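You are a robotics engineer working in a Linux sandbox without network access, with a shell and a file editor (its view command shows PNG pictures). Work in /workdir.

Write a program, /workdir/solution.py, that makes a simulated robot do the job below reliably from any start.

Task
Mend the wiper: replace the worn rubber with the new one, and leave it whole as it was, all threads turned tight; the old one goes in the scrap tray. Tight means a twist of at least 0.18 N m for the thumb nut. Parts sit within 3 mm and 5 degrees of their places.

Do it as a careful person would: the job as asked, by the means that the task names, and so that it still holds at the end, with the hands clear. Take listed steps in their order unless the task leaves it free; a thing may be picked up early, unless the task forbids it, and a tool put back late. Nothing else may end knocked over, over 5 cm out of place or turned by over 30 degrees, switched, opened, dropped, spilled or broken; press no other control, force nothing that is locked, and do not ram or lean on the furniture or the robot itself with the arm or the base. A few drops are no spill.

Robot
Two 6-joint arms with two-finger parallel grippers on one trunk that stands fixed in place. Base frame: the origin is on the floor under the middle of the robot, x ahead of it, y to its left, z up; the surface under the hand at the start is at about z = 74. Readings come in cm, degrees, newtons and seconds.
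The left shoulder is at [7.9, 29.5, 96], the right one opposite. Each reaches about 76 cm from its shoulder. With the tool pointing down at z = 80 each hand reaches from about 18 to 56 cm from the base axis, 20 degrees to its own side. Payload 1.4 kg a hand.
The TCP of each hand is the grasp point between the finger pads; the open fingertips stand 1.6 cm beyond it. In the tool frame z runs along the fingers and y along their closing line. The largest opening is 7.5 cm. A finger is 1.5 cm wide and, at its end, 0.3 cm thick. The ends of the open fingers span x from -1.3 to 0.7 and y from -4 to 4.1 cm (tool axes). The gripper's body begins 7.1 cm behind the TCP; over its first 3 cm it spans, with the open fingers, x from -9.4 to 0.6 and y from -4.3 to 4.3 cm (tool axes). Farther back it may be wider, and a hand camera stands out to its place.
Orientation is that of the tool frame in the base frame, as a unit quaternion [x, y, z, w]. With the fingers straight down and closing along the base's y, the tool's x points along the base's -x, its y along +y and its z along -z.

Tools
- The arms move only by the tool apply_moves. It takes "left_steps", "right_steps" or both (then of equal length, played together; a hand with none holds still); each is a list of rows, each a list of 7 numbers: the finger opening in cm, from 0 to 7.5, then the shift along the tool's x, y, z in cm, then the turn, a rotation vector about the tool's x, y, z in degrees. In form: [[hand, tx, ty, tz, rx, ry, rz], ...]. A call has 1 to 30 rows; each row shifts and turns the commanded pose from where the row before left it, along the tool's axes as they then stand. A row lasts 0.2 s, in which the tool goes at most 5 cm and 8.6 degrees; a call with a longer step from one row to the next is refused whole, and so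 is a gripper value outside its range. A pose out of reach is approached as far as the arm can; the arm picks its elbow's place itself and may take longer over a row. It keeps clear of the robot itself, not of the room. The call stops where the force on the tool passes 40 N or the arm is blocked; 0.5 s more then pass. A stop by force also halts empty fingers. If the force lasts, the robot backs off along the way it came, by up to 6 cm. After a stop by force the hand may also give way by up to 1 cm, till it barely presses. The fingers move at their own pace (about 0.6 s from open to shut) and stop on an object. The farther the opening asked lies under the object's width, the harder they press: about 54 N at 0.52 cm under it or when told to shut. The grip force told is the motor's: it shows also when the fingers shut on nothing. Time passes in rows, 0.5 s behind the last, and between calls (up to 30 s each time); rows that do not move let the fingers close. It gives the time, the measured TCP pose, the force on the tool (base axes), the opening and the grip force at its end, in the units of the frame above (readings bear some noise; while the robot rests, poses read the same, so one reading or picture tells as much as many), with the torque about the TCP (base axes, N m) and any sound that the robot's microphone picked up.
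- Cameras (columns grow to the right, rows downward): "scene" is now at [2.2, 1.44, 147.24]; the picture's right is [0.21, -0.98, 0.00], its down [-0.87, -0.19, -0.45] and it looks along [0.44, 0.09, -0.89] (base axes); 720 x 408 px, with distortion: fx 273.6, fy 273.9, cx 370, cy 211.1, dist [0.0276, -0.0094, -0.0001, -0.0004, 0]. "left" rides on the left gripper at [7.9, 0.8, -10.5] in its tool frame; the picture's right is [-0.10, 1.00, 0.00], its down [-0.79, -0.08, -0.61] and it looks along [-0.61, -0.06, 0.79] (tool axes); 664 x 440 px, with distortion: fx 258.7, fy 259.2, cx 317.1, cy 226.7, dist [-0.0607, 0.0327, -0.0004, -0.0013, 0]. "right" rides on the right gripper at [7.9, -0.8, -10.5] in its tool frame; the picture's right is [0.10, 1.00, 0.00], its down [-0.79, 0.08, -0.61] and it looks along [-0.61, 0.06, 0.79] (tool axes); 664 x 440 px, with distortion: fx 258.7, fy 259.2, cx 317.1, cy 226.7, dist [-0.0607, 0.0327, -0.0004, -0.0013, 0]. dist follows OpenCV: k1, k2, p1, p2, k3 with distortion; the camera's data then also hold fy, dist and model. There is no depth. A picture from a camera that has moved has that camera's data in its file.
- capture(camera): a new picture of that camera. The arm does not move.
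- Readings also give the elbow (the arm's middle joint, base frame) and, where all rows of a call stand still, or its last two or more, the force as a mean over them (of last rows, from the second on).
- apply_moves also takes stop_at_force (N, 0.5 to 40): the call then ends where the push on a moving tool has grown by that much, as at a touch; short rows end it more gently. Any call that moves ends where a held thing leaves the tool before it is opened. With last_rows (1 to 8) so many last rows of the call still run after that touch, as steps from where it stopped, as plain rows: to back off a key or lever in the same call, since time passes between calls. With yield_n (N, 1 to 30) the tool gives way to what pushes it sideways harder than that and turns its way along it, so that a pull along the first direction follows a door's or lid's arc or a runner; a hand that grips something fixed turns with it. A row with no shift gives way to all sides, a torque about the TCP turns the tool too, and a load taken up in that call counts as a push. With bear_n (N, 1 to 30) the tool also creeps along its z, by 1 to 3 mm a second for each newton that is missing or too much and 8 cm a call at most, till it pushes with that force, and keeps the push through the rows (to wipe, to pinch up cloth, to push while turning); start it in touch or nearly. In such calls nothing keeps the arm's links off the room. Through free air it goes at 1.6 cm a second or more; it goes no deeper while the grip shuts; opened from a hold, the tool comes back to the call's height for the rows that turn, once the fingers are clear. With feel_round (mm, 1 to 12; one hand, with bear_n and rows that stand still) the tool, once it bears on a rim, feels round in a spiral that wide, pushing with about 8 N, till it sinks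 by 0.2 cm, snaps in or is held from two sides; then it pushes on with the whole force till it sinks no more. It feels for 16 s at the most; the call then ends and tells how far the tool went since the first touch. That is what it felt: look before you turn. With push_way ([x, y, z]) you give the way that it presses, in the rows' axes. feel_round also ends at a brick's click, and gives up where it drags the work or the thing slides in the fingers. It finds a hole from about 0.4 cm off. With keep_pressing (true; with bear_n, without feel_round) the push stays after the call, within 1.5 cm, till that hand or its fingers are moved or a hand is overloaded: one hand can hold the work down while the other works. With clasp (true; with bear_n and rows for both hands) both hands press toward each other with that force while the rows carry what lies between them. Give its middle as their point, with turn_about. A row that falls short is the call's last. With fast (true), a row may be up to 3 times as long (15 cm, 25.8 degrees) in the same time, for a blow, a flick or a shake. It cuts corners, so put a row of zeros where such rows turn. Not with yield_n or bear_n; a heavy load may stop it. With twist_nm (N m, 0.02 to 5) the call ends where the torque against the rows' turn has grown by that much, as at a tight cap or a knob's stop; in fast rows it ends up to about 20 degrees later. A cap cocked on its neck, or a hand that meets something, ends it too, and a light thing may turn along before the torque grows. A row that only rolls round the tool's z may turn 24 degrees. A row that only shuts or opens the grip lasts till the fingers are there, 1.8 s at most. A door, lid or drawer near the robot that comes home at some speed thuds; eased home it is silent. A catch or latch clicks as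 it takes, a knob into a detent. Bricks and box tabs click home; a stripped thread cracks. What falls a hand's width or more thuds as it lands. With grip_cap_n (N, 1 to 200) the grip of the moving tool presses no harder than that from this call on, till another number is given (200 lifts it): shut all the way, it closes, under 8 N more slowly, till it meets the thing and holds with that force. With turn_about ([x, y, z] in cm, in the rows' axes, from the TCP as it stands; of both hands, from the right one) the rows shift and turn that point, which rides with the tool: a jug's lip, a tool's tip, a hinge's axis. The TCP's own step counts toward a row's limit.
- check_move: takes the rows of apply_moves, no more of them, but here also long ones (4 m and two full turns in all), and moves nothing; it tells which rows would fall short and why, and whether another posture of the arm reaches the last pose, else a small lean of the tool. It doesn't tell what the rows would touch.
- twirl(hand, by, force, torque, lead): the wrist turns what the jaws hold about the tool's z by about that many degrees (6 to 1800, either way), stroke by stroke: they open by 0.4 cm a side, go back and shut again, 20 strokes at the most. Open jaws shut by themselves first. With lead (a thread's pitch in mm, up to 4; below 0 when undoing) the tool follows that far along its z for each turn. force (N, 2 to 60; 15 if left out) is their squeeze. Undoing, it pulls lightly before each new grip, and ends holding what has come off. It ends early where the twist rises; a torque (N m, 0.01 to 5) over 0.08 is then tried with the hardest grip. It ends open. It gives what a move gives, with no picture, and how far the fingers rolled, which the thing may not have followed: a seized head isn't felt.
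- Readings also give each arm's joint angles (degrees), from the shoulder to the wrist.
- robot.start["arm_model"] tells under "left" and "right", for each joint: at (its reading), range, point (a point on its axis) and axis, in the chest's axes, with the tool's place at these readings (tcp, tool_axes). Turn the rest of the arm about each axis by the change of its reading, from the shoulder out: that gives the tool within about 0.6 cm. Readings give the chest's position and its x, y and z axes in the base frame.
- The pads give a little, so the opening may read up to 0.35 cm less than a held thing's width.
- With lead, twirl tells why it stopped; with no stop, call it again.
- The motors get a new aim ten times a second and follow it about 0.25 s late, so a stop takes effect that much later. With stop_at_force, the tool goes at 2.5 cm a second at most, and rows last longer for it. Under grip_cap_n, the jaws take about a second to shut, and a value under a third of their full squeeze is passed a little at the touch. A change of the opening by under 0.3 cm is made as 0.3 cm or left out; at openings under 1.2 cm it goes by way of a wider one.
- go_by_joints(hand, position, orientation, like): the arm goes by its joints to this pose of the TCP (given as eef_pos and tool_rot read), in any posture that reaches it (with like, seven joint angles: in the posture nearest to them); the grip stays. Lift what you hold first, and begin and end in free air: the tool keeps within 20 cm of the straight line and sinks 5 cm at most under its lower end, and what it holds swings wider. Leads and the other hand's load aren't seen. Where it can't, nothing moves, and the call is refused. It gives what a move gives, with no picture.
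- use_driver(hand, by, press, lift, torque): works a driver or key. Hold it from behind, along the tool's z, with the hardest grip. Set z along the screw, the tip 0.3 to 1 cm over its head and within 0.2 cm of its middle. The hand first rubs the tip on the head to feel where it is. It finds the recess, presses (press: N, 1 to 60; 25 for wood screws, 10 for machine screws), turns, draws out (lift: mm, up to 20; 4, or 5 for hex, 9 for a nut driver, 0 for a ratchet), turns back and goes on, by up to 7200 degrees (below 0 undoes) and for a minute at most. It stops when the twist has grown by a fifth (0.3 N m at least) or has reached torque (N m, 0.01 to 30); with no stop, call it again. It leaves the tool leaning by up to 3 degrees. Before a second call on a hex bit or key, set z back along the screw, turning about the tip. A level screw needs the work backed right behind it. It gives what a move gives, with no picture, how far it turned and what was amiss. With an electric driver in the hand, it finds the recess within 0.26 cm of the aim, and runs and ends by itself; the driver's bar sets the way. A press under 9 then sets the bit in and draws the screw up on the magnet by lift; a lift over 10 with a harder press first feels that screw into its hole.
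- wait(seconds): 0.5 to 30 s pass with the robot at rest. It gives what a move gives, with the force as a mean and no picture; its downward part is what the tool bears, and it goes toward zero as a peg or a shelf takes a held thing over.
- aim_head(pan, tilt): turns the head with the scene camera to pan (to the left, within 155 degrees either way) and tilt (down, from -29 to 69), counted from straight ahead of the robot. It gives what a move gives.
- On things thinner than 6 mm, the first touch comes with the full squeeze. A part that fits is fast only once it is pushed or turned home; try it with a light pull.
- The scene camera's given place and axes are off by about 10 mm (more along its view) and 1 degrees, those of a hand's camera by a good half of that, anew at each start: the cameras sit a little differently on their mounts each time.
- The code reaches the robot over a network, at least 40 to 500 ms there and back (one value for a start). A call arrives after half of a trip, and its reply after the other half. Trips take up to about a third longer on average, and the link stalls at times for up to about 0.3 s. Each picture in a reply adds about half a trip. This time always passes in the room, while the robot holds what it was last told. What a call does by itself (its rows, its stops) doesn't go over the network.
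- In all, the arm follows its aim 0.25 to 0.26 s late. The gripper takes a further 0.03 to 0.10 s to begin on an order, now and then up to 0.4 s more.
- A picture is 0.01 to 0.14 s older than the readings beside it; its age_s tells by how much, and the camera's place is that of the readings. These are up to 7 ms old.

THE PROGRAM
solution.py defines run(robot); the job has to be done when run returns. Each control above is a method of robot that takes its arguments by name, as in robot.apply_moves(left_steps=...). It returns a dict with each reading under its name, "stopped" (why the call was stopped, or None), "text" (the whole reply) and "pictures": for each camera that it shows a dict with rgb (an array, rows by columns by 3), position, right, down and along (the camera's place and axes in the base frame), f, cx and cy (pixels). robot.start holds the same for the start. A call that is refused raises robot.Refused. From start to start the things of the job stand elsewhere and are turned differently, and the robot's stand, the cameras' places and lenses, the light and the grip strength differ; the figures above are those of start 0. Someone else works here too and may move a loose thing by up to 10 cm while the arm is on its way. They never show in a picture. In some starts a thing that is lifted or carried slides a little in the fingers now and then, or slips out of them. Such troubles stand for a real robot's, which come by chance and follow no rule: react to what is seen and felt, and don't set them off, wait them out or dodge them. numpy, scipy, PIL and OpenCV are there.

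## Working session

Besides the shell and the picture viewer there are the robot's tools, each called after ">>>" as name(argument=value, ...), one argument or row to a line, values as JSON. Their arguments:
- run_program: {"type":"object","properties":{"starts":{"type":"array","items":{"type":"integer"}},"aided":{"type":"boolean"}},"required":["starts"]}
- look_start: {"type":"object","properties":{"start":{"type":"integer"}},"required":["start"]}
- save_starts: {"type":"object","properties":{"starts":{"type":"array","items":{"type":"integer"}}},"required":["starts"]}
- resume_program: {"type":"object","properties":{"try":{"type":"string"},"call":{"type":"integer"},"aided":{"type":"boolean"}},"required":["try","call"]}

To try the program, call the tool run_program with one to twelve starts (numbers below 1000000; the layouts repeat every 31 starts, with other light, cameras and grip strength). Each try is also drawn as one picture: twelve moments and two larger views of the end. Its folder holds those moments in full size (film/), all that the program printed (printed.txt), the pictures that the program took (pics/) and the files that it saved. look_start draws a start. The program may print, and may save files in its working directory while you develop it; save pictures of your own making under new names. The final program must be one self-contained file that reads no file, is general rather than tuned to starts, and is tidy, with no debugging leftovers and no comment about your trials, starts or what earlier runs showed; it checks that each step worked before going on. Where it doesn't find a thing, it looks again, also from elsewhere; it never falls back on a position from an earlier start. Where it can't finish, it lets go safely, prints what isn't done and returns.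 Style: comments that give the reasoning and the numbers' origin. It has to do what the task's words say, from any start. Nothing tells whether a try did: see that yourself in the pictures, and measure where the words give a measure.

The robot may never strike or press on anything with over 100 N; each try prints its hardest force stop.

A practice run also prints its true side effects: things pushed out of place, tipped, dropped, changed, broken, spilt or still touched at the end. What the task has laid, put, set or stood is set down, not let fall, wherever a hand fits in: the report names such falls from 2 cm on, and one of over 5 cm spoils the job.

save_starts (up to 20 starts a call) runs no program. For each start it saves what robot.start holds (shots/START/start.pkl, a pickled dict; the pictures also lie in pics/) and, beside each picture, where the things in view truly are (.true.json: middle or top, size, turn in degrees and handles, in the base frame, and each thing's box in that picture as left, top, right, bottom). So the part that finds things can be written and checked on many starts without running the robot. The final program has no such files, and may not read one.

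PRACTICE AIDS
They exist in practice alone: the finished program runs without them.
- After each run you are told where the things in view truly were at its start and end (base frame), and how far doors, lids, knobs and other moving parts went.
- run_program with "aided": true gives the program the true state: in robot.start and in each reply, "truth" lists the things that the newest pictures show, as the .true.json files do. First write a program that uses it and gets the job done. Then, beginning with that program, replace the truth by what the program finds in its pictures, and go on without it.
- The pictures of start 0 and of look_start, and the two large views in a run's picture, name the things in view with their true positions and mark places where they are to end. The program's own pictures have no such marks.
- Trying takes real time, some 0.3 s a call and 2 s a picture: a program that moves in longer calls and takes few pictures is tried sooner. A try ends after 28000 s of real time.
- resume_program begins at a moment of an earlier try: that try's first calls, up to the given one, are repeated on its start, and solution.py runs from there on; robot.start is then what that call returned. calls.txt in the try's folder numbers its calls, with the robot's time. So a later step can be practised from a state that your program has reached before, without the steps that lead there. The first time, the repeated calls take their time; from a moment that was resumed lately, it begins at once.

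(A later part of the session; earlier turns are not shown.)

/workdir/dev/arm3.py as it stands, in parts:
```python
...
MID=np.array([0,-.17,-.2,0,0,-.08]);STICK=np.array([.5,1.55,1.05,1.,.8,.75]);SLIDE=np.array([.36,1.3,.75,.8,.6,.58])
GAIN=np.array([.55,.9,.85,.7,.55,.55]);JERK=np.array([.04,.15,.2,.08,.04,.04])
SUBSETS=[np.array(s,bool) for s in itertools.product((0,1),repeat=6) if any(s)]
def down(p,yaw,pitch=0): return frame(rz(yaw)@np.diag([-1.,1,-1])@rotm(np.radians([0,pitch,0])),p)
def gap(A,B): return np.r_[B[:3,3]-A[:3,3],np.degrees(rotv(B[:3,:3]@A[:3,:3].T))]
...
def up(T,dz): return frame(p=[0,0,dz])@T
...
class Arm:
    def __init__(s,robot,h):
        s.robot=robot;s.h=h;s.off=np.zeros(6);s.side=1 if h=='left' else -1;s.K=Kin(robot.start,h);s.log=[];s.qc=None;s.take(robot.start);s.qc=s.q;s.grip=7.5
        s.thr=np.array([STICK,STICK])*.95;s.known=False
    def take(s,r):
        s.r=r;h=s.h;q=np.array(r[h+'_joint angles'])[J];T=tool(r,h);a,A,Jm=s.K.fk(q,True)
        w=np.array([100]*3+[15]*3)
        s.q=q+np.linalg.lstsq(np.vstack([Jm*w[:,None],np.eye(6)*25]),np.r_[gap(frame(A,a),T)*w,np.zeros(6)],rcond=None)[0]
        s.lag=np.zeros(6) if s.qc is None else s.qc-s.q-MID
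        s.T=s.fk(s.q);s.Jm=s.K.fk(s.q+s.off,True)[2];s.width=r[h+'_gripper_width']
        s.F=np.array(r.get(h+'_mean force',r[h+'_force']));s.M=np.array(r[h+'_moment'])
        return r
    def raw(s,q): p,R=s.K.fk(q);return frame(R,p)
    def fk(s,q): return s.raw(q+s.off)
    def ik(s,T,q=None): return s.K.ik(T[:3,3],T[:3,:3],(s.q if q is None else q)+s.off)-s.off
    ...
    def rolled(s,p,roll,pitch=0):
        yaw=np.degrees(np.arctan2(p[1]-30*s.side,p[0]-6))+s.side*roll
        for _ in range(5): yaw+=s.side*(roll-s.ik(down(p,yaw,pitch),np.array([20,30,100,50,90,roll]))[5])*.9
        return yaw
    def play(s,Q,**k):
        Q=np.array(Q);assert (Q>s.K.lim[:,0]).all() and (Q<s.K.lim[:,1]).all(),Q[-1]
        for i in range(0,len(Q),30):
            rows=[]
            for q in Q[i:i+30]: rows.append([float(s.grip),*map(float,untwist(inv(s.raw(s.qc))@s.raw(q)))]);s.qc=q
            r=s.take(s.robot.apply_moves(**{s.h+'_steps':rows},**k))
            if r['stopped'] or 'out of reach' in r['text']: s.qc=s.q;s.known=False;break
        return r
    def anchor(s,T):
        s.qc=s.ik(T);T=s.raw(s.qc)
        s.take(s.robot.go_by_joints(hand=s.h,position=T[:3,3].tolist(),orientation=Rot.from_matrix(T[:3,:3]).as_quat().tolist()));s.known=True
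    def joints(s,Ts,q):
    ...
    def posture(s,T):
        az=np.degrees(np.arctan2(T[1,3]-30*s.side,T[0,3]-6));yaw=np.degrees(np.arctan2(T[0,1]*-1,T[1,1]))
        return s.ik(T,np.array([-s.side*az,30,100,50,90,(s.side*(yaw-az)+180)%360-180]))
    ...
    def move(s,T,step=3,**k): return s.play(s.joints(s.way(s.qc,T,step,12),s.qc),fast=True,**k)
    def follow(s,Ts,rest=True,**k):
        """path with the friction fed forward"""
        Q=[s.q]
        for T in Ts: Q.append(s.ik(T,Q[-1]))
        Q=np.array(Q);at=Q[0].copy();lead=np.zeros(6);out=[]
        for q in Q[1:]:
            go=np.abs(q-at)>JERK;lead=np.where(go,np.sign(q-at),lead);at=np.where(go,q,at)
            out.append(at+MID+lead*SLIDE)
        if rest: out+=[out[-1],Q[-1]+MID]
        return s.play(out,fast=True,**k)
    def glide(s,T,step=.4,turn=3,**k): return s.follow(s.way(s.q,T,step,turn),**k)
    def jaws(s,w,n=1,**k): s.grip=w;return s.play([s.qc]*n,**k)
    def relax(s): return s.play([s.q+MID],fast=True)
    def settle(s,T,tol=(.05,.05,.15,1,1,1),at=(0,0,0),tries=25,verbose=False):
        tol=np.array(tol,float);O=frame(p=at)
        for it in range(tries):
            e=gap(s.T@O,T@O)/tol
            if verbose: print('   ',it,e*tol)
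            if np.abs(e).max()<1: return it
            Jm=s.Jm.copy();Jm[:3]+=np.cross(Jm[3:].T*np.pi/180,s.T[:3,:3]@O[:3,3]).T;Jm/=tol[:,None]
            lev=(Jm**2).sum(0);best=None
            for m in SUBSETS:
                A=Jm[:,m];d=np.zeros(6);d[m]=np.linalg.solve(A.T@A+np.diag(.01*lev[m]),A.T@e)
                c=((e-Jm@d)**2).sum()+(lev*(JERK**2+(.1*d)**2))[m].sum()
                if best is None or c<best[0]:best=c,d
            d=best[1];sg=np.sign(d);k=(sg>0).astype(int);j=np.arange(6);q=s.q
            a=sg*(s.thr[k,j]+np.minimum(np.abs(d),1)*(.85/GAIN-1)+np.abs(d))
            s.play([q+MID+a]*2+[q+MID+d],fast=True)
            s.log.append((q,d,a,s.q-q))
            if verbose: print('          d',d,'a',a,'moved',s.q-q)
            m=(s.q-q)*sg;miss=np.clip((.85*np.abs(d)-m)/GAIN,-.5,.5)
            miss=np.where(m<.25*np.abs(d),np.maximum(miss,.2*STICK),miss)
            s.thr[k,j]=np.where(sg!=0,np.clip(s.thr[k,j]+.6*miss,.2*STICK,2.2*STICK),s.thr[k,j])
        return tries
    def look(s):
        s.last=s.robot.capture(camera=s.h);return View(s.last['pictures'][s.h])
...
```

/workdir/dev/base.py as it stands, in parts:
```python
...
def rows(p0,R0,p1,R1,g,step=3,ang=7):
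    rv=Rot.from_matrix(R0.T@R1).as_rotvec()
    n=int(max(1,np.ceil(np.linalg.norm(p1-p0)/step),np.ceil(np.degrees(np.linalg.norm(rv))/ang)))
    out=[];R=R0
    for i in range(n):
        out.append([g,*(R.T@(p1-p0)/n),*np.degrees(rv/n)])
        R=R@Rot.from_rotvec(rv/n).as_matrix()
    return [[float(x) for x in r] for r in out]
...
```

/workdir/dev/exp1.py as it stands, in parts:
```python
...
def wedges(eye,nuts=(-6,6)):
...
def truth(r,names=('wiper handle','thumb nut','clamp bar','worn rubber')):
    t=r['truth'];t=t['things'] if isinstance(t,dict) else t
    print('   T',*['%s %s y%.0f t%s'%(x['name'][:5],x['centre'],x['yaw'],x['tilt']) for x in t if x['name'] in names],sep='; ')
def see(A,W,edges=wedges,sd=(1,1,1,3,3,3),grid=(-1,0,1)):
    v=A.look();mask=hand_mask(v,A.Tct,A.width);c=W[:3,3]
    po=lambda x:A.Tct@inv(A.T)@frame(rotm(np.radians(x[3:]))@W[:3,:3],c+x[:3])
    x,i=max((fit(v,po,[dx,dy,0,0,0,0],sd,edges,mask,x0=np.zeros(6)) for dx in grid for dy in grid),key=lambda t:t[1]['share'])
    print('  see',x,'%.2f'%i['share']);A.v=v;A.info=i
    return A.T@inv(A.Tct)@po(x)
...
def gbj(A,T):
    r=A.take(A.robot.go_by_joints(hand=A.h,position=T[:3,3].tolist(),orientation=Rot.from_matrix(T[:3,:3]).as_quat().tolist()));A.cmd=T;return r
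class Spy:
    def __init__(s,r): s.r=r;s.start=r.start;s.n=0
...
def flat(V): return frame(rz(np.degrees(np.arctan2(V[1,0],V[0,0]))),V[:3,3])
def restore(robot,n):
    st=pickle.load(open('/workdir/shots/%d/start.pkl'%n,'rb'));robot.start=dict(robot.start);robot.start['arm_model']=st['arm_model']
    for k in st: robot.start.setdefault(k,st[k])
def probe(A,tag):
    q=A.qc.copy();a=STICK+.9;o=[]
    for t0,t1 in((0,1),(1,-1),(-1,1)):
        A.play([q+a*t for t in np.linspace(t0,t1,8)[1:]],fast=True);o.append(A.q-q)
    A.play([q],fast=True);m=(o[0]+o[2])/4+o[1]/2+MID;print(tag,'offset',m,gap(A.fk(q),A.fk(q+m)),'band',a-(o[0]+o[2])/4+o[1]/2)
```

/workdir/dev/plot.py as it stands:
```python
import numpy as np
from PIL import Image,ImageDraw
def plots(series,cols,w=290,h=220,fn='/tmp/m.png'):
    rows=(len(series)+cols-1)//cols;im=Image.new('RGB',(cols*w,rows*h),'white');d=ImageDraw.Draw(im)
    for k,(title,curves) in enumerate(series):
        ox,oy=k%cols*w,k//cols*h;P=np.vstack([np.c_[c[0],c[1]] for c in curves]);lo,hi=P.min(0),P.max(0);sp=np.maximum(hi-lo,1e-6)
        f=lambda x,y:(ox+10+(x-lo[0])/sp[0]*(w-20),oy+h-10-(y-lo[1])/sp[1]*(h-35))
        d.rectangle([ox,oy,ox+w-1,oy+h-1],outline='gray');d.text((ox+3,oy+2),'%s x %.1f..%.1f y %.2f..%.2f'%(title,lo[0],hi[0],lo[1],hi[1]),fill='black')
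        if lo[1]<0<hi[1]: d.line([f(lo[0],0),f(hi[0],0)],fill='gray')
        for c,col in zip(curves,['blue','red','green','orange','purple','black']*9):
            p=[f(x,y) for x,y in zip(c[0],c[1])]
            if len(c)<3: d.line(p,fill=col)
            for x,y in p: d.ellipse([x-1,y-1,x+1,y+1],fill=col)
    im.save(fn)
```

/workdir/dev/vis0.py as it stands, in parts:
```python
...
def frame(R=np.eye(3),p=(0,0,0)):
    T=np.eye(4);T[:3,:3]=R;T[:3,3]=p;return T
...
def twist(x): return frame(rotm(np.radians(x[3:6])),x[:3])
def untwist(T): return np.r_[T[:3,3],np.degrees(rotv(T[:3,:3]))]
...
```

>>> resume_program(
  try="018_start10",
  call=218,
)

```text
start 10: the program ran to its end; ended at 409 s after 44 calls; force stops 0; side effects: sq nut1 is still touched; picture: runs/022_start10/film.png
truly, at the start (base frame, cm): wiper handle middle [40.7, -1.1, 75.8], turned -90.0 degrees; new rubber middle [51.9, -28.2, 75.0], turned -125.0 degrees; clamp bar middle [37.7, -1.1, 76.0], turned -90.0 degrees; thumb nut middle [37.7, 4.9, 77.2], turned -90.0 degrees; thumb nut middle [37.7, -7.1, 77.2], turned -90.0 degrees; worn rubber middle [36.7, -1.1, 75.0], turned -90.0 degrees; scrap top [53.3, 24.6, 74.4], turned -79.0 degrees; spare rubber board middle [52.0, -22.3, 74.3], turned -94.0 degrees; scrap tray middle [53.3, 24.6, 75.1], turned -79.0 degrees
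truly, at the end (base frame, cm): wiper handle middle [40.8, -1.2, 75.8], turned -90.0 degrees; new rubber middle [51.9, -28.2, 75.0], turned -125.0 degrees; clamp bar middle [37.8, -1.2, 76.0], turned -90.0 degrees; thumb nut middle [37.8, 4.8, 77.2], turned -90.0 degrees; thumb nut middle [36.6, -7.7, 84.5], turned -9.0 degrees; worn rubber middle [36.9, -1.2, 75.0], turned -90.0 degrees; scrap top [53.3, 24.6, 74.4], turned -79.0 degrees; spare rubber board middle [52.0, -22.3, 74.3], turned -94.0 degrees; scrap tray middle [53.3, 24.6, 75.1], turned -79.0 degrees; wiper leaflet middle [78.5, 2.5, 87.3], turned -90.0 degrees
resumed offset [-0.26  0.63 -0.92  0.43 -0.32 -0.24] [ 0.24  0.1  -0.04  0.16  0.31 -0.02] band [0.39 1.48 0.81 0.88 0.68 0.77]
anchored offset [ 0.14  0.3  -0.18  0.19 -0.1   0.04] [-0.1   0.08 -0.13 -0.13  0.3   0.1 ] band [0.4  1.4  0.86 0.91 0.63 0.72]
20 pulses offset [ 0.09 -0.03  0.17  0.08 -0.22  0.  ] [-0.17  0.02 -0.07  0.03  0.31  0.08] band [0.45 1.12 1.19 0.93 0.66 0.74]
roll 0 offset [ 0.1   0.19  0.04 -0.15  0.01  0.13] [-0.04  0.07 -0.15 -0.06  0.06 -0.03] band [0.36 1.48 0.89 0.98 0.77 0.61]
roll 105 offset [-0.13  0.41 -0.25  0.24  0.13 -0.11] [ 0.04 -0.12 -0.17 -0.29  0.29 -0.02] band [0.39 1.26 0.83 0.95 0.67 0.58]
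```

```bash
cd /workdir; cat > solution.py <<'E'
import sys; sys.path.insert(0,'/workdir/dev')
from exp1 import *
def run(robot):
    robot=Spy(robot)
    L=Arm(robot,'left');R=Arm(robot,'right')
    L.anchor(down([28,30,93],0));R.anchor(down([28,-30,93],0))
    p=[34,-14,88];Y0=R.rolled(p,105);Y1=R.rolled(p,-105);H=down(p,R.rolled(p,0));R.move(H);R.anchor(H);probe(R,'anchored')
    for i in range(8): robot.apply_moves(right_steps=[[7.5,.004,0,0,0,0,.004]]*29+[[7.5,-.116,0,0,0,0,-.116]])
    probe(R,'tiny rows');R.anchor(H)
    A=np.array([3,0,0,0,0,8.]);B=untwist(inv(twist(A)))
    robot.apply_moves(right_steps=[[7.5,*A.tolist()],[7.5,*B.tolist()]]*5)
    probe(R,'shift+turn');R.anchor(H)
    A=np.array([0,0,0,3,0,8.]);B=np.array([0,0,0,0,3,-8.]);C=untwist(inv(twist(A)@twist(B)))
    robot.apply_moves(right_steps=[[7.5,*A.tolist()],[7.5,*B.tolist()],[7.5,*C.tolist()]]*5)
    probe(R,'turns');R.anchor(H)
    for i in range(10): R.move(down(p,Y0));R.follow([down(p,Y0+(Y1-Y0)*t) for t in np.linspace(0,1,28)[1:]])
    R.move(H);probe(R,'10 follow');R.anchor(H)
E
```

```text
(no output)
```

>>> run_program(
  starts=[10],
  aided=true,
)

```text
start 10: the program ran to its end; ended at 210 s after 59 calls; force stops 0; side effects: none; picture: runs/023_start10/film.png
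truly, at the start (base frame, cm): wiper handle middle [40.7, -1.1, 75.8], turned -90.0 degrees; new rubber middle [51.9, -28.2, 75.0], turned -125.0 degrees; clamp bar middle [37.7, -1.1, 76.0], turned -90.0 degrees; thumb nut middle [37.7, 4.9, 77.2], turned -90.0 degrees; thumb nut middle [37.7, -7.1, 77.2], turned -90.0 degrees; worn rubber middle [36.7, -1.1, 75.0], turned -90.0 degrees; scrap top [53.3, 24.6, 74.4], turned -79.0 degrees; spare rubber board middle [52.0, -22.3, 74.3], turned -94.0 degrees; scrap tray middle [53.3, 24.6, 75.1], turned -79.0 degrees
truly, at the end (base frame, cm): wiper handle middle [40.7, -1.1, 75.8], turned -90.0 degrees; new rubber middle [51.9, -28.2, 75.0], turned -125.0 degrees; clamp bar middle [37.7, -1.1, 76.0], turned -90.0 degrees; thumb nut middle [37.7, 4.9, 77.2], turned -90.0 degrees; thumb nut middle [37.7, -7.1, 77.2], turned -90.0 degrees; worn rubber middle [36.7, -1.1, 75.0], turned -90.0 degrees; scrap top [53.3, 24.6, 74.4], turned -79.0 degrees; spare rubber board middle [52.0, -22.3, 74.3], turned -94.0 degrees; scrap tray middle [53.3, 24.6, 75.1], turned -79.0 degrees
anchored offset [ 0.11  0.21 -0.3   0.13  0.01  0.11] [ 0.04  0.1  -0.   -0.03  0.03 -0.  ] band [0.48 1.52 0.7  0.96 0.69 0.74]
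tiny rows offset [ 0.03  2.29 -3.1   0.97 -0.12 -1.05] [ 0.88  0.47 -0.1   0.03  0.2   1.08] band [0.46 1.52 0.82 0.87 0.63 0.72]
shift+turn offset [-0.04 -0.1   0.23  0.01  0.06  0.01] [-0.08 -0.09 -0.02 -0.12  0.09 -0.05] band [0.41 1.23 0.88 0.9  0.66 0.64]
turns offset [ 0.06  0.05 -0.33  0.33  0.05  0.11] [ 0.02  0.04  0.11 -0.07  0.02 -0.05] band [0.47 1.27 0.87 0.98 0.68 0.77]
10 follow offset [ 0.23 -0.19  0.47 -0.35  0.14 -0.79] [-0.09 -0.02 -0.08 -0.09 -0.13  1.02] band [0.58 1.07 1.18 0.91 0.63 0.77]
```

```bash
cd /workdir; python3 - <<'E'
s=open('dev/arm3.py').read()
s=s.replace("for q in Q[i:i+30]: rows.append([float(s.grip),*map(float,untwist(inv(s.raw(s.qc))@s.raw(q)))]);s.qc=q","for q in Q[i:i+30]: x=untwist(inv(s.Tc)@s.raw(q)).round(2);rows.append([float(s.grip),*x.tolist()]);s.qc=q;s.Tc=s.Tc@twist(x)")
s=s.replace("s.qc=s.q;s.known=False;break","s.qc=s.q;s.Tc=s.raw(s.q);s.known=False;break")
s=s.replace("s.take(robot.start);s.qc=s.q;","s.take(robot.start);s.qc=s.q;s.Tc=s.raw(s.q);")
s=s.replace("s.qc=s.ik(T);T=s.raw(s.qc)\n","s.qc=s.posture(T);T=s.raw(s.qc);p=T[:3,3].round(2);o=Rot.from_matrix(T[:3,:3]).as_quat().round(3);s.Tc=frame(Rot.from_quat(o).as_matrix(),p)\n")
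s=s.replace("position=T[:3,3].tolist(),orientation=Rot.from_matrix(T[:3,:3]).as_quat().tolist()","position=p.tolist(),orientation=o.tolist()")
open('dev/arm3.py','w').write(s)
E
cat > solution.py <<'E'
import sys; sys.path.insert(0,'/workdir/dev')
from exp1 import *
def run(robot):
    robot=Spy(robot)
    L=Arm(robot,'left');R=Arm(robot,'right')
    L.anchor(down([28,30,93],0));R.anchor(down([28,-30,93],0))
    p=[32,-6,83];R.move(down(p,R.rolled(p,-100)));R.relax()
    rng=np.random.default_rng(len(str(robot.start['left_eef_pos'])));q0=R.q.copy();log=[]
    for i in range(75):
        q=R.q;sg=np.where(rng.random(6)<.5+(q0-q)*.6,1,-1)*(rng.random(6)<[.6,.45,.45,.6,.6,.6]);n=1+i%3
        a=sg*STICK*rng.uniform([1,.85,.75][n-1],[2.8,1.9,1.5][n-1],6)
        R.play([q+MID+a]*n+[q+MID],fast=True);log.append((n,q,a,R.q-q))
    pickle.dump(log,open('log.pkl','wb'))
E
```

```text
(no output)
```

>>> run_program(
  starts=[10,28,17,20],
  aided=true,
)

```text
start 10: the program ran to its end; ended at 96 s after 79 calls; force stops 0; side effects: none; picture: runs/024_start10/film.png
truly, at the start (base frame, cm): wiper handle middle [40.7, -1.1, 75.8], turned -90.0 degrees; new rubber middle [51.9, -28.2, 75.0], turned -125.0 degrees; clamp bar middle [37.7, -1.1, 76.0], turned -90.0 degrees; thumb nut middle [37.7, 4.9, 77.2], turned -90.0 degrees; thumb nut middle [37.7, -7.1, 77.2], turned -90.0 degrees; worn rubber middle [36.7, -1.1, 75.0], turned -90.0 degrees; scrap top [53.3, 24.6, 74.4], turned -79.0 degrees; spare rubber board middle [52.0, -22.3, 74.3], turned -94.0 degrees; scrap tray middle [53.3, 24.6, 75.1], turned -79.0 degrees
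truly, at the end (base frame, cm): wiper handle middle [40.7, -1.1, 75.8], turned -90.0 degrees; new rubber middle [51.9, -28.2, 75.0], turned -125.0 degrees; clamp bar middle [37.7, -1.1, 76.0], turned -90.0 degrees; thumb nut middle [37.7, 4.9, 77.2], turned -90.0 degrees; thumb nut middle [37.7, -7.1, 77.2], turned -90.0 degrees; worn rubber middle [36.7, -1.1, 75.0], turned -90.0 degrees; scrap top [53.3, 24.6, 74.4], turned -79.0 degrees; spare rubber board middle [52.0, -22.3, 74.3], turned -94.0 degrees; scrap tray middle [53.3, 24.6, 75.1], turned -79.0 degrees

start 28: the program ran to its end; ended at 95 s after 79 calls; force stops 0; side effects: none; picture: runs/024_start28/film.png
truly, at the start (base frame, cm): wiper handle middle [37.6, -2.6, 75.8], turned -88.0 degrees; new rubber middle [50.5, -27.7, 75.0], turned -135.0 degrees; clamp bar middle [34.6, -2.7, 76.0], turned -88.0 degrees; thumb nut middle [34.3, 3.3, 77.2], turned -88.0 degrees; thumb nut middle [34.8, -8.7, 77.2], turned -88.0 degrees; worn rubber middle [33.6, -2.7, 75.0], turned -88.0 degrees; scrap top [52.9, 19.1, 74.4], turned -98.0 degrees; spare rubber board middle [51.0, -31.0, 74.3], turned -118.0 degrees; scrap tray middle [52.9, 19.1, 75.1], turned -98.0 degrees
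truly, at the end (base frame, cm): wiper handle middle [37.6, -2.6, 75.8], turned -88.0 degrees; new rubber middle [50.5, -27.7, 75.0], turned -135.0 degrees; clamp bar middle [34.6, -2.7, 76.0], turned -88.0 degrees; thumb nut middle [34.3, 3.3, 77.2], turned -88.0 degrees; thumb nut middle [34.8, -8.7, 77.2], turned -88.0 degrees; worn rubber middle [33.6, -2.7, 75.0], turned -88.0 degrees; scrap top [52.9, 19.1, 74.4], turned -98.0 degrees; spare rubber board middle [51.0, -31.0, 74.3], turned -118.0 degrees; scrap tray middle [52.9, 19.1, 75.1], turned -98.0 degrees

start 17: the program ran to its end; ended at 100 s after 79 calls; force stops 0; side effects: none; picture: runs/024_start17/film.png
truly, at the start (base frame, cm): wiper handle middle [40.3, -3.2, 75.8], turned -85.0 degrees; new rubber middle [51.1, -27.5, 75.0], turned -1.0 degrees; clamp bar middle [37.3, -3.5, 76.0], turned -85.0 degrees; thumb nut middle [36.8, 2.5, 77.2], turned -85.0 degrees; thumb nut middle [37.8, -9.4, 77.2], turned -85.0 degrees; worn rubber middle [36.4, -3.5, 75.0], turned -85.0 degrees; scrap top [53.9, 19.9, 74.4], turned -96.0 degrees; spare rubber board middle [50.9, -25.9, 74.3], turned -91.0 degrees; scrap tray middle [53.9, 19.9, 75.1], turned -96.0 degrees
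truly, at the end (base frame, cm): wiper handle middle [40.3, -3.2, 75.8], turned -85.0 degrees; new rubber middle [51.1, -27.5, 75.0], turned -1.0 degrees; clamp bar middle [37.3, -3.5, 76.0], turned -85.0 degrees; thumb nut middle [36.8, 2.5, 77.2], turned -85.0 degrees; thumb nut middle [37.8, -9.4, 77.2], turned -85.0 degrees; worn rubber middle [36.4, -3.5, 75.0], turned -85.0 degrees; scrap top [53.9, 19.9, 74.4], turned -96.0 degrees; spare rubber board middle [50.9, -25.9, 74.3], turned -91.0 degrees; scrap tray middle [53.9, 19.9, 75.1], turned -96.0 degrees

start 20: the program ran to its end; ended at 110 s after 79 calls; force stops 0; side effects: none; picture: runs/024_start20/film.png
truly, at the start (base frame, cm): wiper handle middle [41.4, -2.6, 75.8], turned -102.0 degrees; new rubber middle [51.4, -33.2, 75.0], turned -86.0 degrees; clamp bar middle [38.4, -2.0, 76.0], turned -102.0 degrees; thumb nut middle [39.7, 3.9, 77.2], turned -102.0 degrees; thumb nut middle [37.2, -7.9, 77.2], turned -102.0 degrees; worn rubber middle [37.5, -1.8, 75.0], turned -102.0 degrees; scrap top [54.0, 25.4, 74.4], turned -100.0 degrees; scrap tray middle [54.0, 25.4, 75.1], turned -100.0 degrees; spare rubber board middle [54.4, -28.7, 74.3], turned -90.0 degrees
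truly, at the end (base frame, cm): wiper handle middle [41.4, -2.6, 75.8], turned -102.0 degrees; new rubber middle [51.4, -33.2, 75.0], turned -86.0 degrees; clamp bar middle [38.4, -2.0, 76.0], turned -102.0 degrees; thumb nut middle [39.7, 3.9, 77.2], turned -102.0 degrees; thumb nut middle [37.2, -7.9, 77.2], turned -102.0 degrees; worn rubber middle [37.5, -1.8, 75.0], turned -102.0 degrees; scrap top [54.0, 25.4, 74.4], turned -100.0 degrees; spare rubber board middle [54.4, -28.7, 74.3], turned -90.0 degrees; scrap tray middle [54.0, 25.4, 75.1], turned -100.0 degrees
```

```bash
cd /workdir; cat > /tmp/p.py <<E
import sys; sys.path.insert(0,'dev')
from plot import *; import pickle,glob
LL=[pickle.load(open(f,'rb')) for f in glob.glob('runs/024*/log.pkl')];S=[]
for n in(1,2,3):
    AA=[np.array([l[1:] for l in L if l[0]==n]) for L in LL]
    for j in range(6): S.append(('n%d j%d'%(n,j),[(A[:,1,j],A[:,2,j],0) for A in AA]))
plots(S,6,w=270,h=300)
E
python3 /tmp/p.py
```

```text
(no output)
```

View /tmp/m.png

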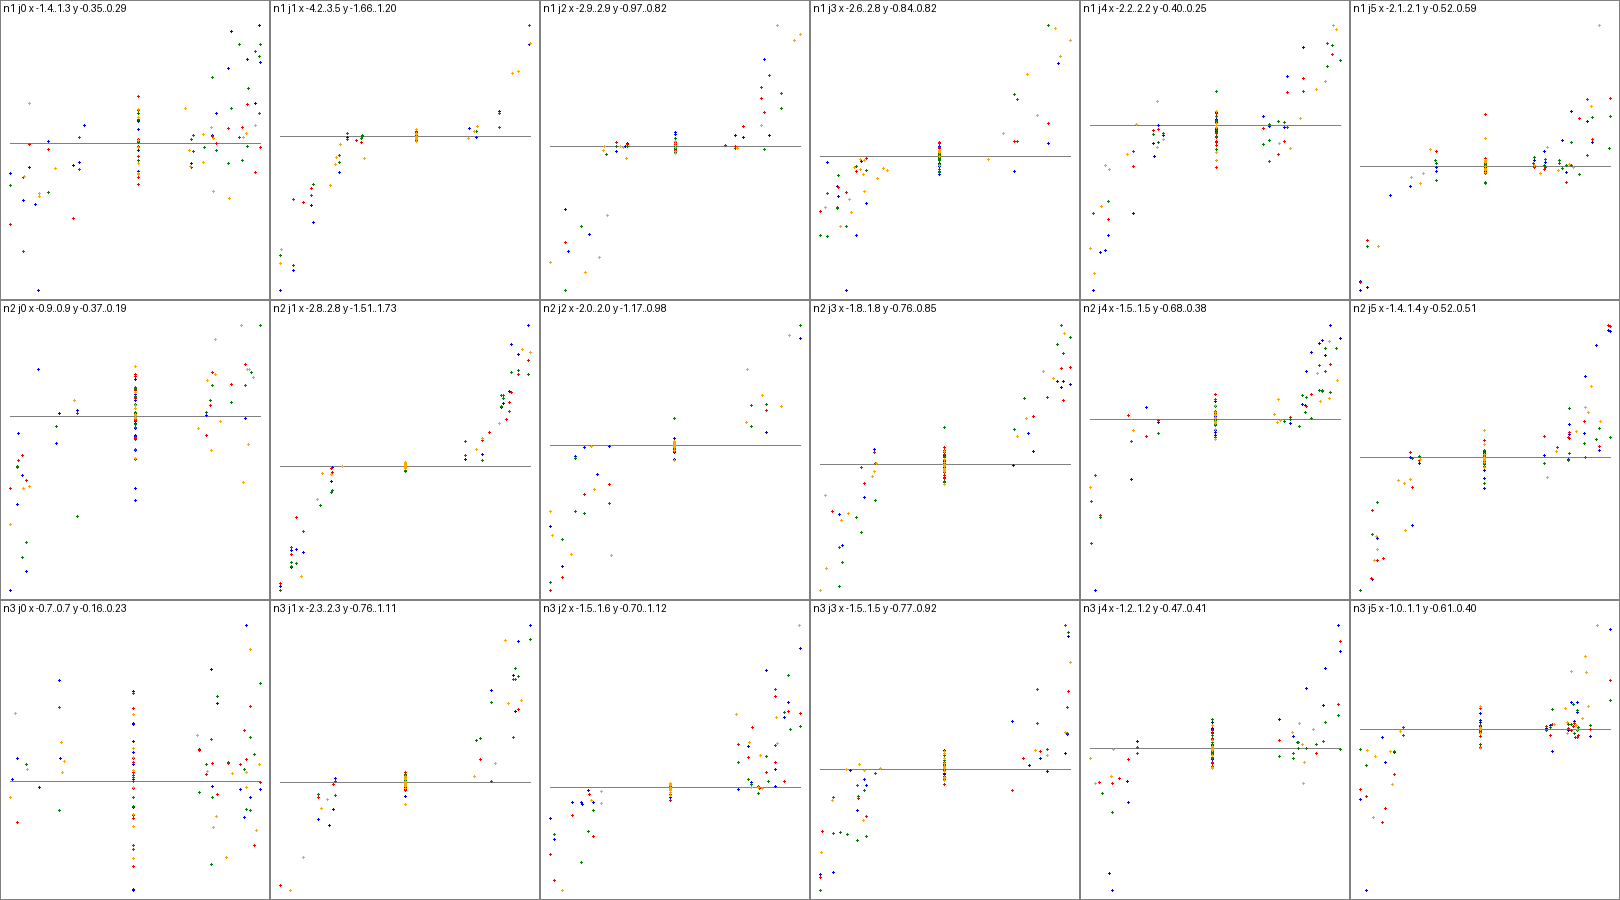

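```bash
cd /workdir; python3 - <<'E'
s=open('dev/arm3.py').read()
a=s.index("    def settle(");b=s.index("    def look(")
s=s[:a]+'''    def trim(s,miss,tries=12,verbose=False):
        """pulses until every part of miss(pose) is within 1"""
        thr=np.array([THR,THR]);j=np.arange(6)
        for it in range(tries):
            q=s.q;e=miss(q)
            if verbose: print('   ',it,e)
            if np.abs(e).max()<1: return it
            Jm=np.array([(e-miss(q+d))/.02 for d in np.eye(6)*.02]).T
            lev=(Jm**2).sum(0);best=None
            for m in SUBSETS:
                A=Jm[:,m];d=np.zeros(6);d[m]=np.linalg.solve(A.T@A+np.diag(.02*lev[m]+.05),A.T@e)
                c=((e-Jm@d)**2).sum()+(lev*(JERK**2+(.15*d)**2))[m].sum()
                if best is None or c<best[0]:best=c,d
            d=best[1];sg=np.sign(d);k=(sg>0).astype(int)
            a=sg*(thr[k,j]+np.minimum(np.abs(d),1.5)*(.9/GAIN-1)+np.abs(d))
            s.play([q+MID+a]*2+[q+MID+d],fast=True)
            s.log.append((q,d,a,s.q-q))
            if verbose: print('          d',d,'a',a,'moved',s.q-q)
            m=(s.q-q)*sg;thr[k,j]+=np.abs(sg)*np.where(m<.3*np.abs(d),.15*THR,np.clip(.5*(.9*np.abs(d)-m)/GAIN,-.25,.25))
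        return tries
    def settle(s,T,tol=(.05,.05,.15,1,1,1),at=(0,0,0),**k):
        O=frame(p=at);return s.trim(lambda q:gap(s.fk(q)@O,T@O)/tol,**k)
    def landing(s,q,z,at):
        q=q.copy();O=frame(p=at)
        for _ in range(2):
            a=(s.fk(q)@O)[2,3];q[1]+=(z-a)/((s.fk(q+[0,.1,0,0,0,0])@O)[2,3]-a)*.1
        return q
    def aim(s,T,hover,tol,at=(0,0,0),**k):
        O=frame(p=at);G=T@O
        def miss(q):
            e=gap(s.fk(s.landing(q,G[2,3],at))@O,G);e[2]=G[2,3]+hover-(s.fk(q)@O)[2,3];return e/tol
        return s.trim(miss,**k)
    def nod(s,dz,rest=True):
        q=s.q;d=np.zeros(6);d[1]=dz/s.Jm[2,1];lead=np.sign(d)*SLIDE
        n=int(np.ceil(abs(dz)/.2))
        return s.play([q+MID+lead+d*t for t in np.arange(1,n+1)/n]+[q+MID+lead+d]+[q+MID+d]*rest,fast=True)
'''+s[b:]
s=s.replace("GAIN=np.array([.55,.9,.85,.7,.55,.55]);JERK=np.array([.04,.15,.2,.08,.04,.04])","GAIN=np.array([.55,1.1,1.,.8,.7,.7]);JERK=np.array([.06,.15,.25,.1,.08,.08]);THR=np.array([.52,1.45,1.05,.95,.88,.8])")
s=s.replace("go=np.abs(q-at)>JERK","go=np.abs(q-at)>.6*JERK")
open('dev/arm3.py','w').write(s)
E
cat > solution.py <<'E'
import sys; sys.path.insert(0,'/workdir/dev')
from exp1 import *
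def run(robot):
    robot=Spy(robot);restore(robot,10)
    R=Arm(robot,'right');R.off,R.Tct,W,R.qc=pickle.load(open('/workdir/runs/018_start10/state.pkl','rb'));R.grip=0;R.anchor(up(R.cmd,1))
    SD=(1,1,1,.5,.5,3);N=('wiper handle','thumb nut');ed=lambda e:wedges(e,(-6,));log=[]
    p=ap(W,[6,0,5]);Y1=R.rolled(p,-105);at=lambda z,y,d=(0,0):down(ap(W,[6+d[0],d[1],z]),y)
    R.move(at(8,Y1));R.relax();W=flat(see(R,W,ed,SD,grid=(0,)));log.append((R.T,R.last,None))
    R.glide(at(6,Y1));W=flat(see(R,W,ed,SD,grid=(0,)));log.append((R.T,R.last,None));R.glide(at(5.7,Y1))
    for d in[(0,0),(0,-.1),(0,-.2),(0,-.3),(.1,-.15),(.2,-.15),(-.1,-.15),(-.2,-.15),(0,-.15),(0,.1)]:
        n=R.aim(at(5.35,Y1,d),.3,(.03,.03,.15,1.5,1.5,3),verbose=len(log)<4);a=untwist(inv(W)@R.T)[:3]-[6,0,0]
        R.nod(4.9-a[2]);b=untwist(inv(W)@R.T)[:3]-[6,0,0];R.look();log.append((R.T,R.last,b));print(d,n,a,b,R.lag,R.F);truth(R.last,N)
        R.nod(5.7-b[2])
    pickle.dump((R.Tct,W,log,R.log),open('log.pkl','wb'))
E
```

```text
(no output)
```

>>> resume_program(
  try="018_start10",
  call=218,
  aided=true,
)

```text
start 10: the program ran to its end; ended at 433 s after 77 calls; force stops 0; side effects: sq nut1 is still touched; picture: runs/025_start10/film.png
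truly, at the start (base frame, cm): wiper handle middle [40.7, -1.1, 75.8], turned -90.0 degrees; new rubber middle [51.9, -28.2, 75.0], turned -125.0 degrees; clamp bar middle [37.7, -1.1, 76.0], turned -90.0 degrees; thumb nut middle [37.7, 4.9, 77.2], turned -90.0 degrees; thumb nut middle [37.7, -7.1, 77.2], turned -90.0 degrees; worn rubber middle [36.7, -1.1, 75.0], turned -90.0 degrees; scrap top [53.3, 24.6, 74.4], turned -79.0 degrees; spare rubber board middle [52.0, -22.3, 74.3], turned -94.0 degrees; scrap tray middle [53.3, 24.6, 75.1], turned -79.0 degrees
truly, at the end (base frame, cm): wiper handle middle [40.8, -1.2, 75.8], turned -90.0 degrees; new rubber middle [51.9, -28.2, 75.0], turned -125.0 degrees; clamp bar middle [37.8, -1.2, 76.0], turned -90.0 degrees; thumb nut middle [37.8, 4.8, 77.2], turned -90.0 degrees; thumb nut middle [38.0, -7.3, 78.4], turned -148.0 degrees; worn rubber middle [36.8, -1.2, 75.0], turned -90.0 degrees; scrap top [53.3, 24.6, 74.4], turned -79.0 degrees; spare rubber board middle [52.0, -22.3, 74.3], turned -94.0 degrees; scrap tray middle [53.3, 24.6, 75.1], turned -79.0 degrees; wiper leaflet middle [78.5, 2.5, 87.3], turned -90.0 degrees
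54  1.55  0.22 -0.38 -0.76]
          d [ 0.   -0.35  0.    0.    0.    0.81] a [ 0.   -1.74  0.    0.    0.    1.84] moved [-0.03 -0.01 -0.01  0.   -0.02  0.7 ]
    1 [-0.89  0.4   1.49  0.21 -0.39 -0.52]
          d [ 0.   -0.35  0.    0.   -0.11  0.24] a [ 0.   -1.96  0.    0.   -1.02  1.12] moved [-0.03 -0.26  0.02 -0.   -0.33  0.2 ]
    2 [ 1.02 -1.    0.6   0.03 -0.52 -0.44]
          d [ 0.    0.    0.    0.    0.15 -0.09] a [ 0.    0.    0.    0.    1.08 -0.92] moved [ 0.01  0.05 -0.02 -0.    0.21 -0.2 ]
    3 [-0.51 -0.16  0.68  0.15 -0.43 -0.51]
(0, -0.1) 3 [-0.07 -0.01  5.55] [-0.04 -0.1   5.27] [-0.06  0.56  0.01  0.11 -0.   -0.01] [-1.5 -2.  -0.2]
   T; wiper [40.8, -1.2, 75.8] y-90 t0; thumb [37.8, 4.8, 77.2] y-90 t0; thumb [37.8, -7.3, 78.3] y-145 t1
(0, -0.2) 6 [-0.06 -0.15  5.5 ] [-0.03 -0.22  5.32] [-0.04  0.66  0.01 -0.01 -0.01  0.03] [-0.5  0.4  2.4]
   T; wiper [40.8, -1.2, 75.8] y-90 t0; thumb [37.8, 4.8, 77.2] y-90 t0; thumb [37.7, -7.3, 78.3] y-148 t1
(0, -0.3) 4 [-0.04 -0.23  5.52] [ 0.07 -0.29  5.34] [ 0.06  0.68  0.02 -0.09 -0.04 -0.01] [-1.1 -0.5  0.6]
   T; wiper [40.8, -1.2, 75.8] y-90 t0; thumb [37.8, 4.8, 77.2] y-90 t0; thumb [37.5, -7.3, 78.3] y-149 t1
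(0.1, -0.15) 3 [ 0.05 -0.08  5.57] [ 0.17 -0.14  5.34] [ 0.07  0.67  0.04 -0.07 -0.01 -0.02] [-2.  -0.6  1.5]
   T; wiper [40.8, -1.2, 75.8] y-90 t0; thumb [37.8, 4.8, 77.2] y-90 t0; thumb [37.7, -7.5, 78.4] y-148 t1
(0.2, -0.15) 5 [ 0.15 -0.06  5.59] [ 0.17 -0.19  5.36] [-0.11  0.71  0.01 -0.02  0.01 -0.  ] [-0.3 -0.3  1.7]
   T; wiper [40.8, -1.2, 75.8] y-90 t0; thumb [37.8, 4.8, 77.2] y-90 t0; thumb [37.7, -7.5, 78.4] y-149 t1
(-0.1, -0.15) 2 [-0.15 -0.1   5.52] [-0.09 -0.16  4.87] [-0.08 -0.1   0.01  0.53 -0.21  0.01] [ 1.3  1.3 -1.7]
   T; wiper [40.8, -1.2, 75.8] y-90 t0; thumb [37.8, 4.8, 77.2] y-90 t0; thumb [37.8, -7.2, 77.8] y-147 t0
(-0.2, -0.15) 2 [-0.31 -0.06  5.68] [-0.15 -0.25  5.14] [ 0.    0.36  0.02 -0.    0.01 -0.02] [-0.6  0.3 -0.4]
   T; wiper [40.8, -1.2, 75.8] y-90 t0; thumb [37.8, 4.8, 77.2] y-90 t0; thumb [37.7, -7.2, 78.1] y-148 t0
(0, -0.15) 12 [-0.1  -0.06  5.6 ] [ 0.   -0.15  5.27] [ 0.04  0.56  0.02  0.03  0.03 -0.01] [ 0.  -1.2  0.5]
   T; wiper [40.8, -1.2, 75.8] y-90 t0; thumb [37.8, 4.8, 77.2] y-90 t0; thumb [37.7, -7.3, 78.3] y-150 t1
(0, 0.1) 2 [-0.06  0.15  5.56] [0.02 0.11 5.34] [ 0.04  0.68  0.01  0.01 -0.01  0.02] [-0.3 -0.6  1.6]
   T; wiper [40.8, -1.2, 75.8] y-90 t0; thumb [37.8, 4.8, 77.2] y-90 t0; thumb [38.0, -7.3, 78.4] y-148 t1
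```

```bash
cd /workdir; d=$(ls -d runs/* | tail -1); cut -c1-200 $d/printed.txt | head -40
```

```text
  see [-0.13  0.02  0.    0.1  -0.25 -0.1 ] 0.74
  see [ 0.04 -0.    0.    0.02 -0.29  0.04] 0.73
    0 [ 5.72  2.51 -0.79  0.06 -0.45  0.05]
          d [ 0.    0.22  0.    0.    0.37 -2.47] a [ 0.    1.63  0.    0.    1.35 -3.7 ] moved [-0.04  0.1  -0.05  0.12  0.32 -2.48]
    1 [ 0.81  0.91 -0.61  0.27 -0.38 -0.76]
(0, 0) 1 [-0.09  0.11  5.74] [ 0.02 -0.04  5.29] [-0.02  0.58  0.03  0.02  0.02  0.  ] [-1.4 -0.5 -0.5]
   T; wiper [40.8, -1.2, 75.8] y-90 t0; thumb [37.8, 4.8, 77.2] y-90 t0; thumb [37.8, -7.3, 78.3] y-144 t1
    0 [-1.46 -1.54  1.55  0.22 -0.38 -0.76]
          d [ 0.   -0.35  0.    0.    0.    0.81] a [ 0.   -1.74  0.    0.    0.    1.84] moved [-0.03 -0.01 -0.01  0.   -0.02  0.7 ]
    1 [-0.89  0.4   1.49  0.21 -0.39 -0.52]
          d [ 0.   -0.35  0.    0.   -0.11  0.24] a [ 0.   -1.96  0.    0.   -1.02  1.12] moved [-0.03 -0.26  0.02 -0.   -0.33  0.2 ]
    2 [ 1.02 -1.    0.6   0.03 -0.52 -0.44]
          d [ 0.    0.    0.    0.    0.15 -0.09] a [ 0.    0.    0.    0.    1.08 -0.92] moved [ 0.01  0.05 -0.02 -0.    0.21 -0.2 ]
    3 [-0.51 -0.16  0.68  0.15 -0.43 -0.51]
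(0, -0.1) 3 [-0.07 -0.01  5.55] [-0.04 -0.1   5.27] [-0.06  0.56  0.01  0.11 -0.   -0.01] [-1.5 -2.  -0.2]
   T; wiper [40.8, -1.2, 75.8] y-90 t0; thumb [37.8, 4.8, 77.2] y-90 t0; thumb [37.8, -7.3, 78.3] y-145 t1
(0, -0.2) 6 [-0.06 -0.15  5.5 ] [-0.03 -0.22  5.32] [-0.04  0.66  0.01 -0.01 -0.01  0.03] [-0.5  0.4  2.4]
   T; wiper [40.8, -1.2, 75.8] y-90 t0; thumb [37.8, 4.8, 77.2] y-90 t0; thumb [37.7, -7.3, 78.3] y-148 t1
(0, -0.3) 4 [-0.04 -0.23  5.52] [ 0.07 -0.29  5.34] [ 0.06  0.68  0.02 -0.09 -0.04 -0.01] [-1.1 -0.5  0.6]
   T; wiper [40.8, -1.2, 75.8] y-90 t0; thumb [37.8, 4.8, 77.2] y-90 t0; thumb [37.5, -7.3, 78.3] y-149 t1
(0.1, -0.15) 3 [ 0.05 -0.08  5.57] [ 0.17 -0.14  5.34] [ 0.07  0.67  0.04 -0.07 -0.01 -0.02] [-2.  -0.6  1.5]
   T; wiper [40.8, -1.2, 75.8] y-90 t0; thumb [37.8, 4.8, 77.2] y-90 t0; thumb [37.7, -7.5, 78.4] y-148 t1
(0.2, -0.15) 5 [ 0.15 -0.06  5.59] [ 0.17 -0.19  5.36] [-0.11  0.71  0.01 -0.02  0.01 -0.  ] [-0.3 -0.3  1.7]
   T; wiper [40.8, -1.2, 75.8] y-90 t0; thumb [37.8, 4.8, 77.2] y-90 t0; thumb [37.7, -7.5, 78.4] y-149 t1
(-0.1, -0.15) 2 [-0.15 -0.1   5.52] [-0.09 -0.16  4.87] [-0.08 -0.1   0.01  0.53 -0.21  0.01] [ 1.3  1.3 -1.7]
   T; wiper [40.8, -1.2, 75.8] y-90 t0; thumb [37.8, 4.8, 77.2] y-90 t0; thumb [37.8, -7.2, 77.8] y-147 t0
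(-0.2, -0.15) 2 [-0.31 -0.06  5.68] [-0.15 -0.25  5.14] [ 0.    0.36  0.02 -0.    0.01 -0.02] [-0.6  0.3 -0.4]
   T; wiper [40.8, -1.2, 75.8] y-90 t0; thumb [37.8, 4.8, 77.2] y-90 t0; thumb [37.7, -7.2, 78.1] y-148 t0
(0, -0.15) 12 [-0.1  -0.06  5.6 ] [ 0.   -0.15  5.27] [ 0.04  0.56  0.02  0.03  0.03 -0.01] [ 0.  -1.2  0.5]
   T; wiper [40.8, -1.2, 75.8] y-90 t0; thumb [37.8, 4.8, 77.2] y-90 t0; thumb [37.7, -7.3, 78.3] y-150 t1
(0, 0.1) 2 [-0.06  0.15  5.56] [0.02 0.11 5.34] [ 0.04  0.68  0.01  0.01 -0.01  0.02] [-0.3 -0.6  1.6]
   T; wiper [40.8, -1.2, 75.8] y-90 t0; thumb [37.8, 4.8, 77.2] y-90 t0; thumb [38.0, -7.3, 78.4] y-148 t1
```

```bash
cd /workdir; python3 - <<'E'
s=open('dev/arm3.py').read()
s=s.replace("def follow(s,Ts,rest=True,**k):","def push(s,q,n): return -n*s.K.fk(q+s.off,True)[2][2]*.01*180/np.pi/KP\n    def follow(s,Ts,rest=True,press=0,**k):")
s=s.replace("out.append(at+MID+lead*SLIDE)","out.append(at+MID+lead*SLIDE+s.push(q,press))")
s=s.replace("SUBSETS=","KP=np.array([1.4,1.4,1.4,.175,.175,.175])\nSUBSETS=",1)
s=s.replace("        return r\n    def raw(","        s.tau=s.Jm.T@np.r_[s.F*.01*180/np.pi,s.M]\n        return r\n    def raw(")
open('dev/arm3.py','w').write(s)
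E
cat > solution.py <<'E'
import sys; sys.path.insert(0,'/workdir/dev')
from exp1 import *
def run(robot):
    robot=Spy(robot);restore(robot,10)
    R=Arm(robot,'right');R.off,R.Tct,W,R.qc=pickle.load(open('/workdir/runs/018_start10/state.pkl','rb'));R.grip=0;R.anchor(up(R.cmd,1))
    SD=(1,1,1,.5,.5,3);N=('wiper handle','thumb nut');ed=lambda e:wedges(e,(-6,));log=[]
    p=ap(W,[6,0,5]);Y1=R.rolled(p,-105);Y0=R.rolled(p,105);at=lambda z,y,d=(0,0):down(ap(W,[6+d[0],d[1],z]),y)
    R.move(at(8,Y1));R.relax();W=flat(see(R,W,ed,SD,grid=(0,)))
    R.glide(at(6,Y1));W=flat(see(R,W,ed,SD,grid=(0,)));R.glide(at(5.7,Y1));loc=lambda:untwist(inv(W)@R.T)[:3]-[6,0,0]
    for d in[(-.11,-.12),(-.11,-.17),(-.16,-.12),(-.06,-.12),(-.11,-.07)]:
        n=R.aim(at(5.35,Y1,d),.3,(.03,.03,.15,1.5,1.5,3));R.nod(4.8-loc()[2]);print(d,n,loc(),R.lag)
        if loc()[2]<5.1: break
        R.nod(5.7-loc()[2])
    R.nod(-.3);print(loc(),R.lag);R.look();truth(R.last,N);z=loc()[2]
    for k in range(14):
        rise=(Y0-Y1)/3600;parts=1 if k<8 else 5
        for a in range(parts):
            R.follow([at(z+rise*t,Y1+(Y0-Y1)*t) for t in np.linspace(a/parts,(a+1)/parts,20//parts+1)[1:]],press=3,rest=False);print(k,R.r['time_s'],loc(),'lag',R.lag,'tau',R.tau,'M',R.M[2])
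            if abs(R.lag[5])>5: break
        z+=rise;R.look();truth(R.last,N)
        if abs(R.lag[5])>5: break
        R.relax()
        if k==0: R.glide(up(R.T,.8));R.look();truth(R.last,N);print('pull',loc(),R.lag);R.glide(at(z,Y0))
        R.jaws(4.8);R.move(up(R.T,1.2));R.move(at(z+1.2,Y1));R.glide(at(z,Y1));W=flat(see(R,W,ed,SD,grid=(0,)));R.settle(at(z,Y1),(.1,.1,.15,1.2,1.2,3));R.jaws(0,grip_cap_n=25)
    pickle.dump((R.off,R.Tct,W,R.qc,R.Tc),open('state.pkl','wb'))
E
```

```text
(no output)
```

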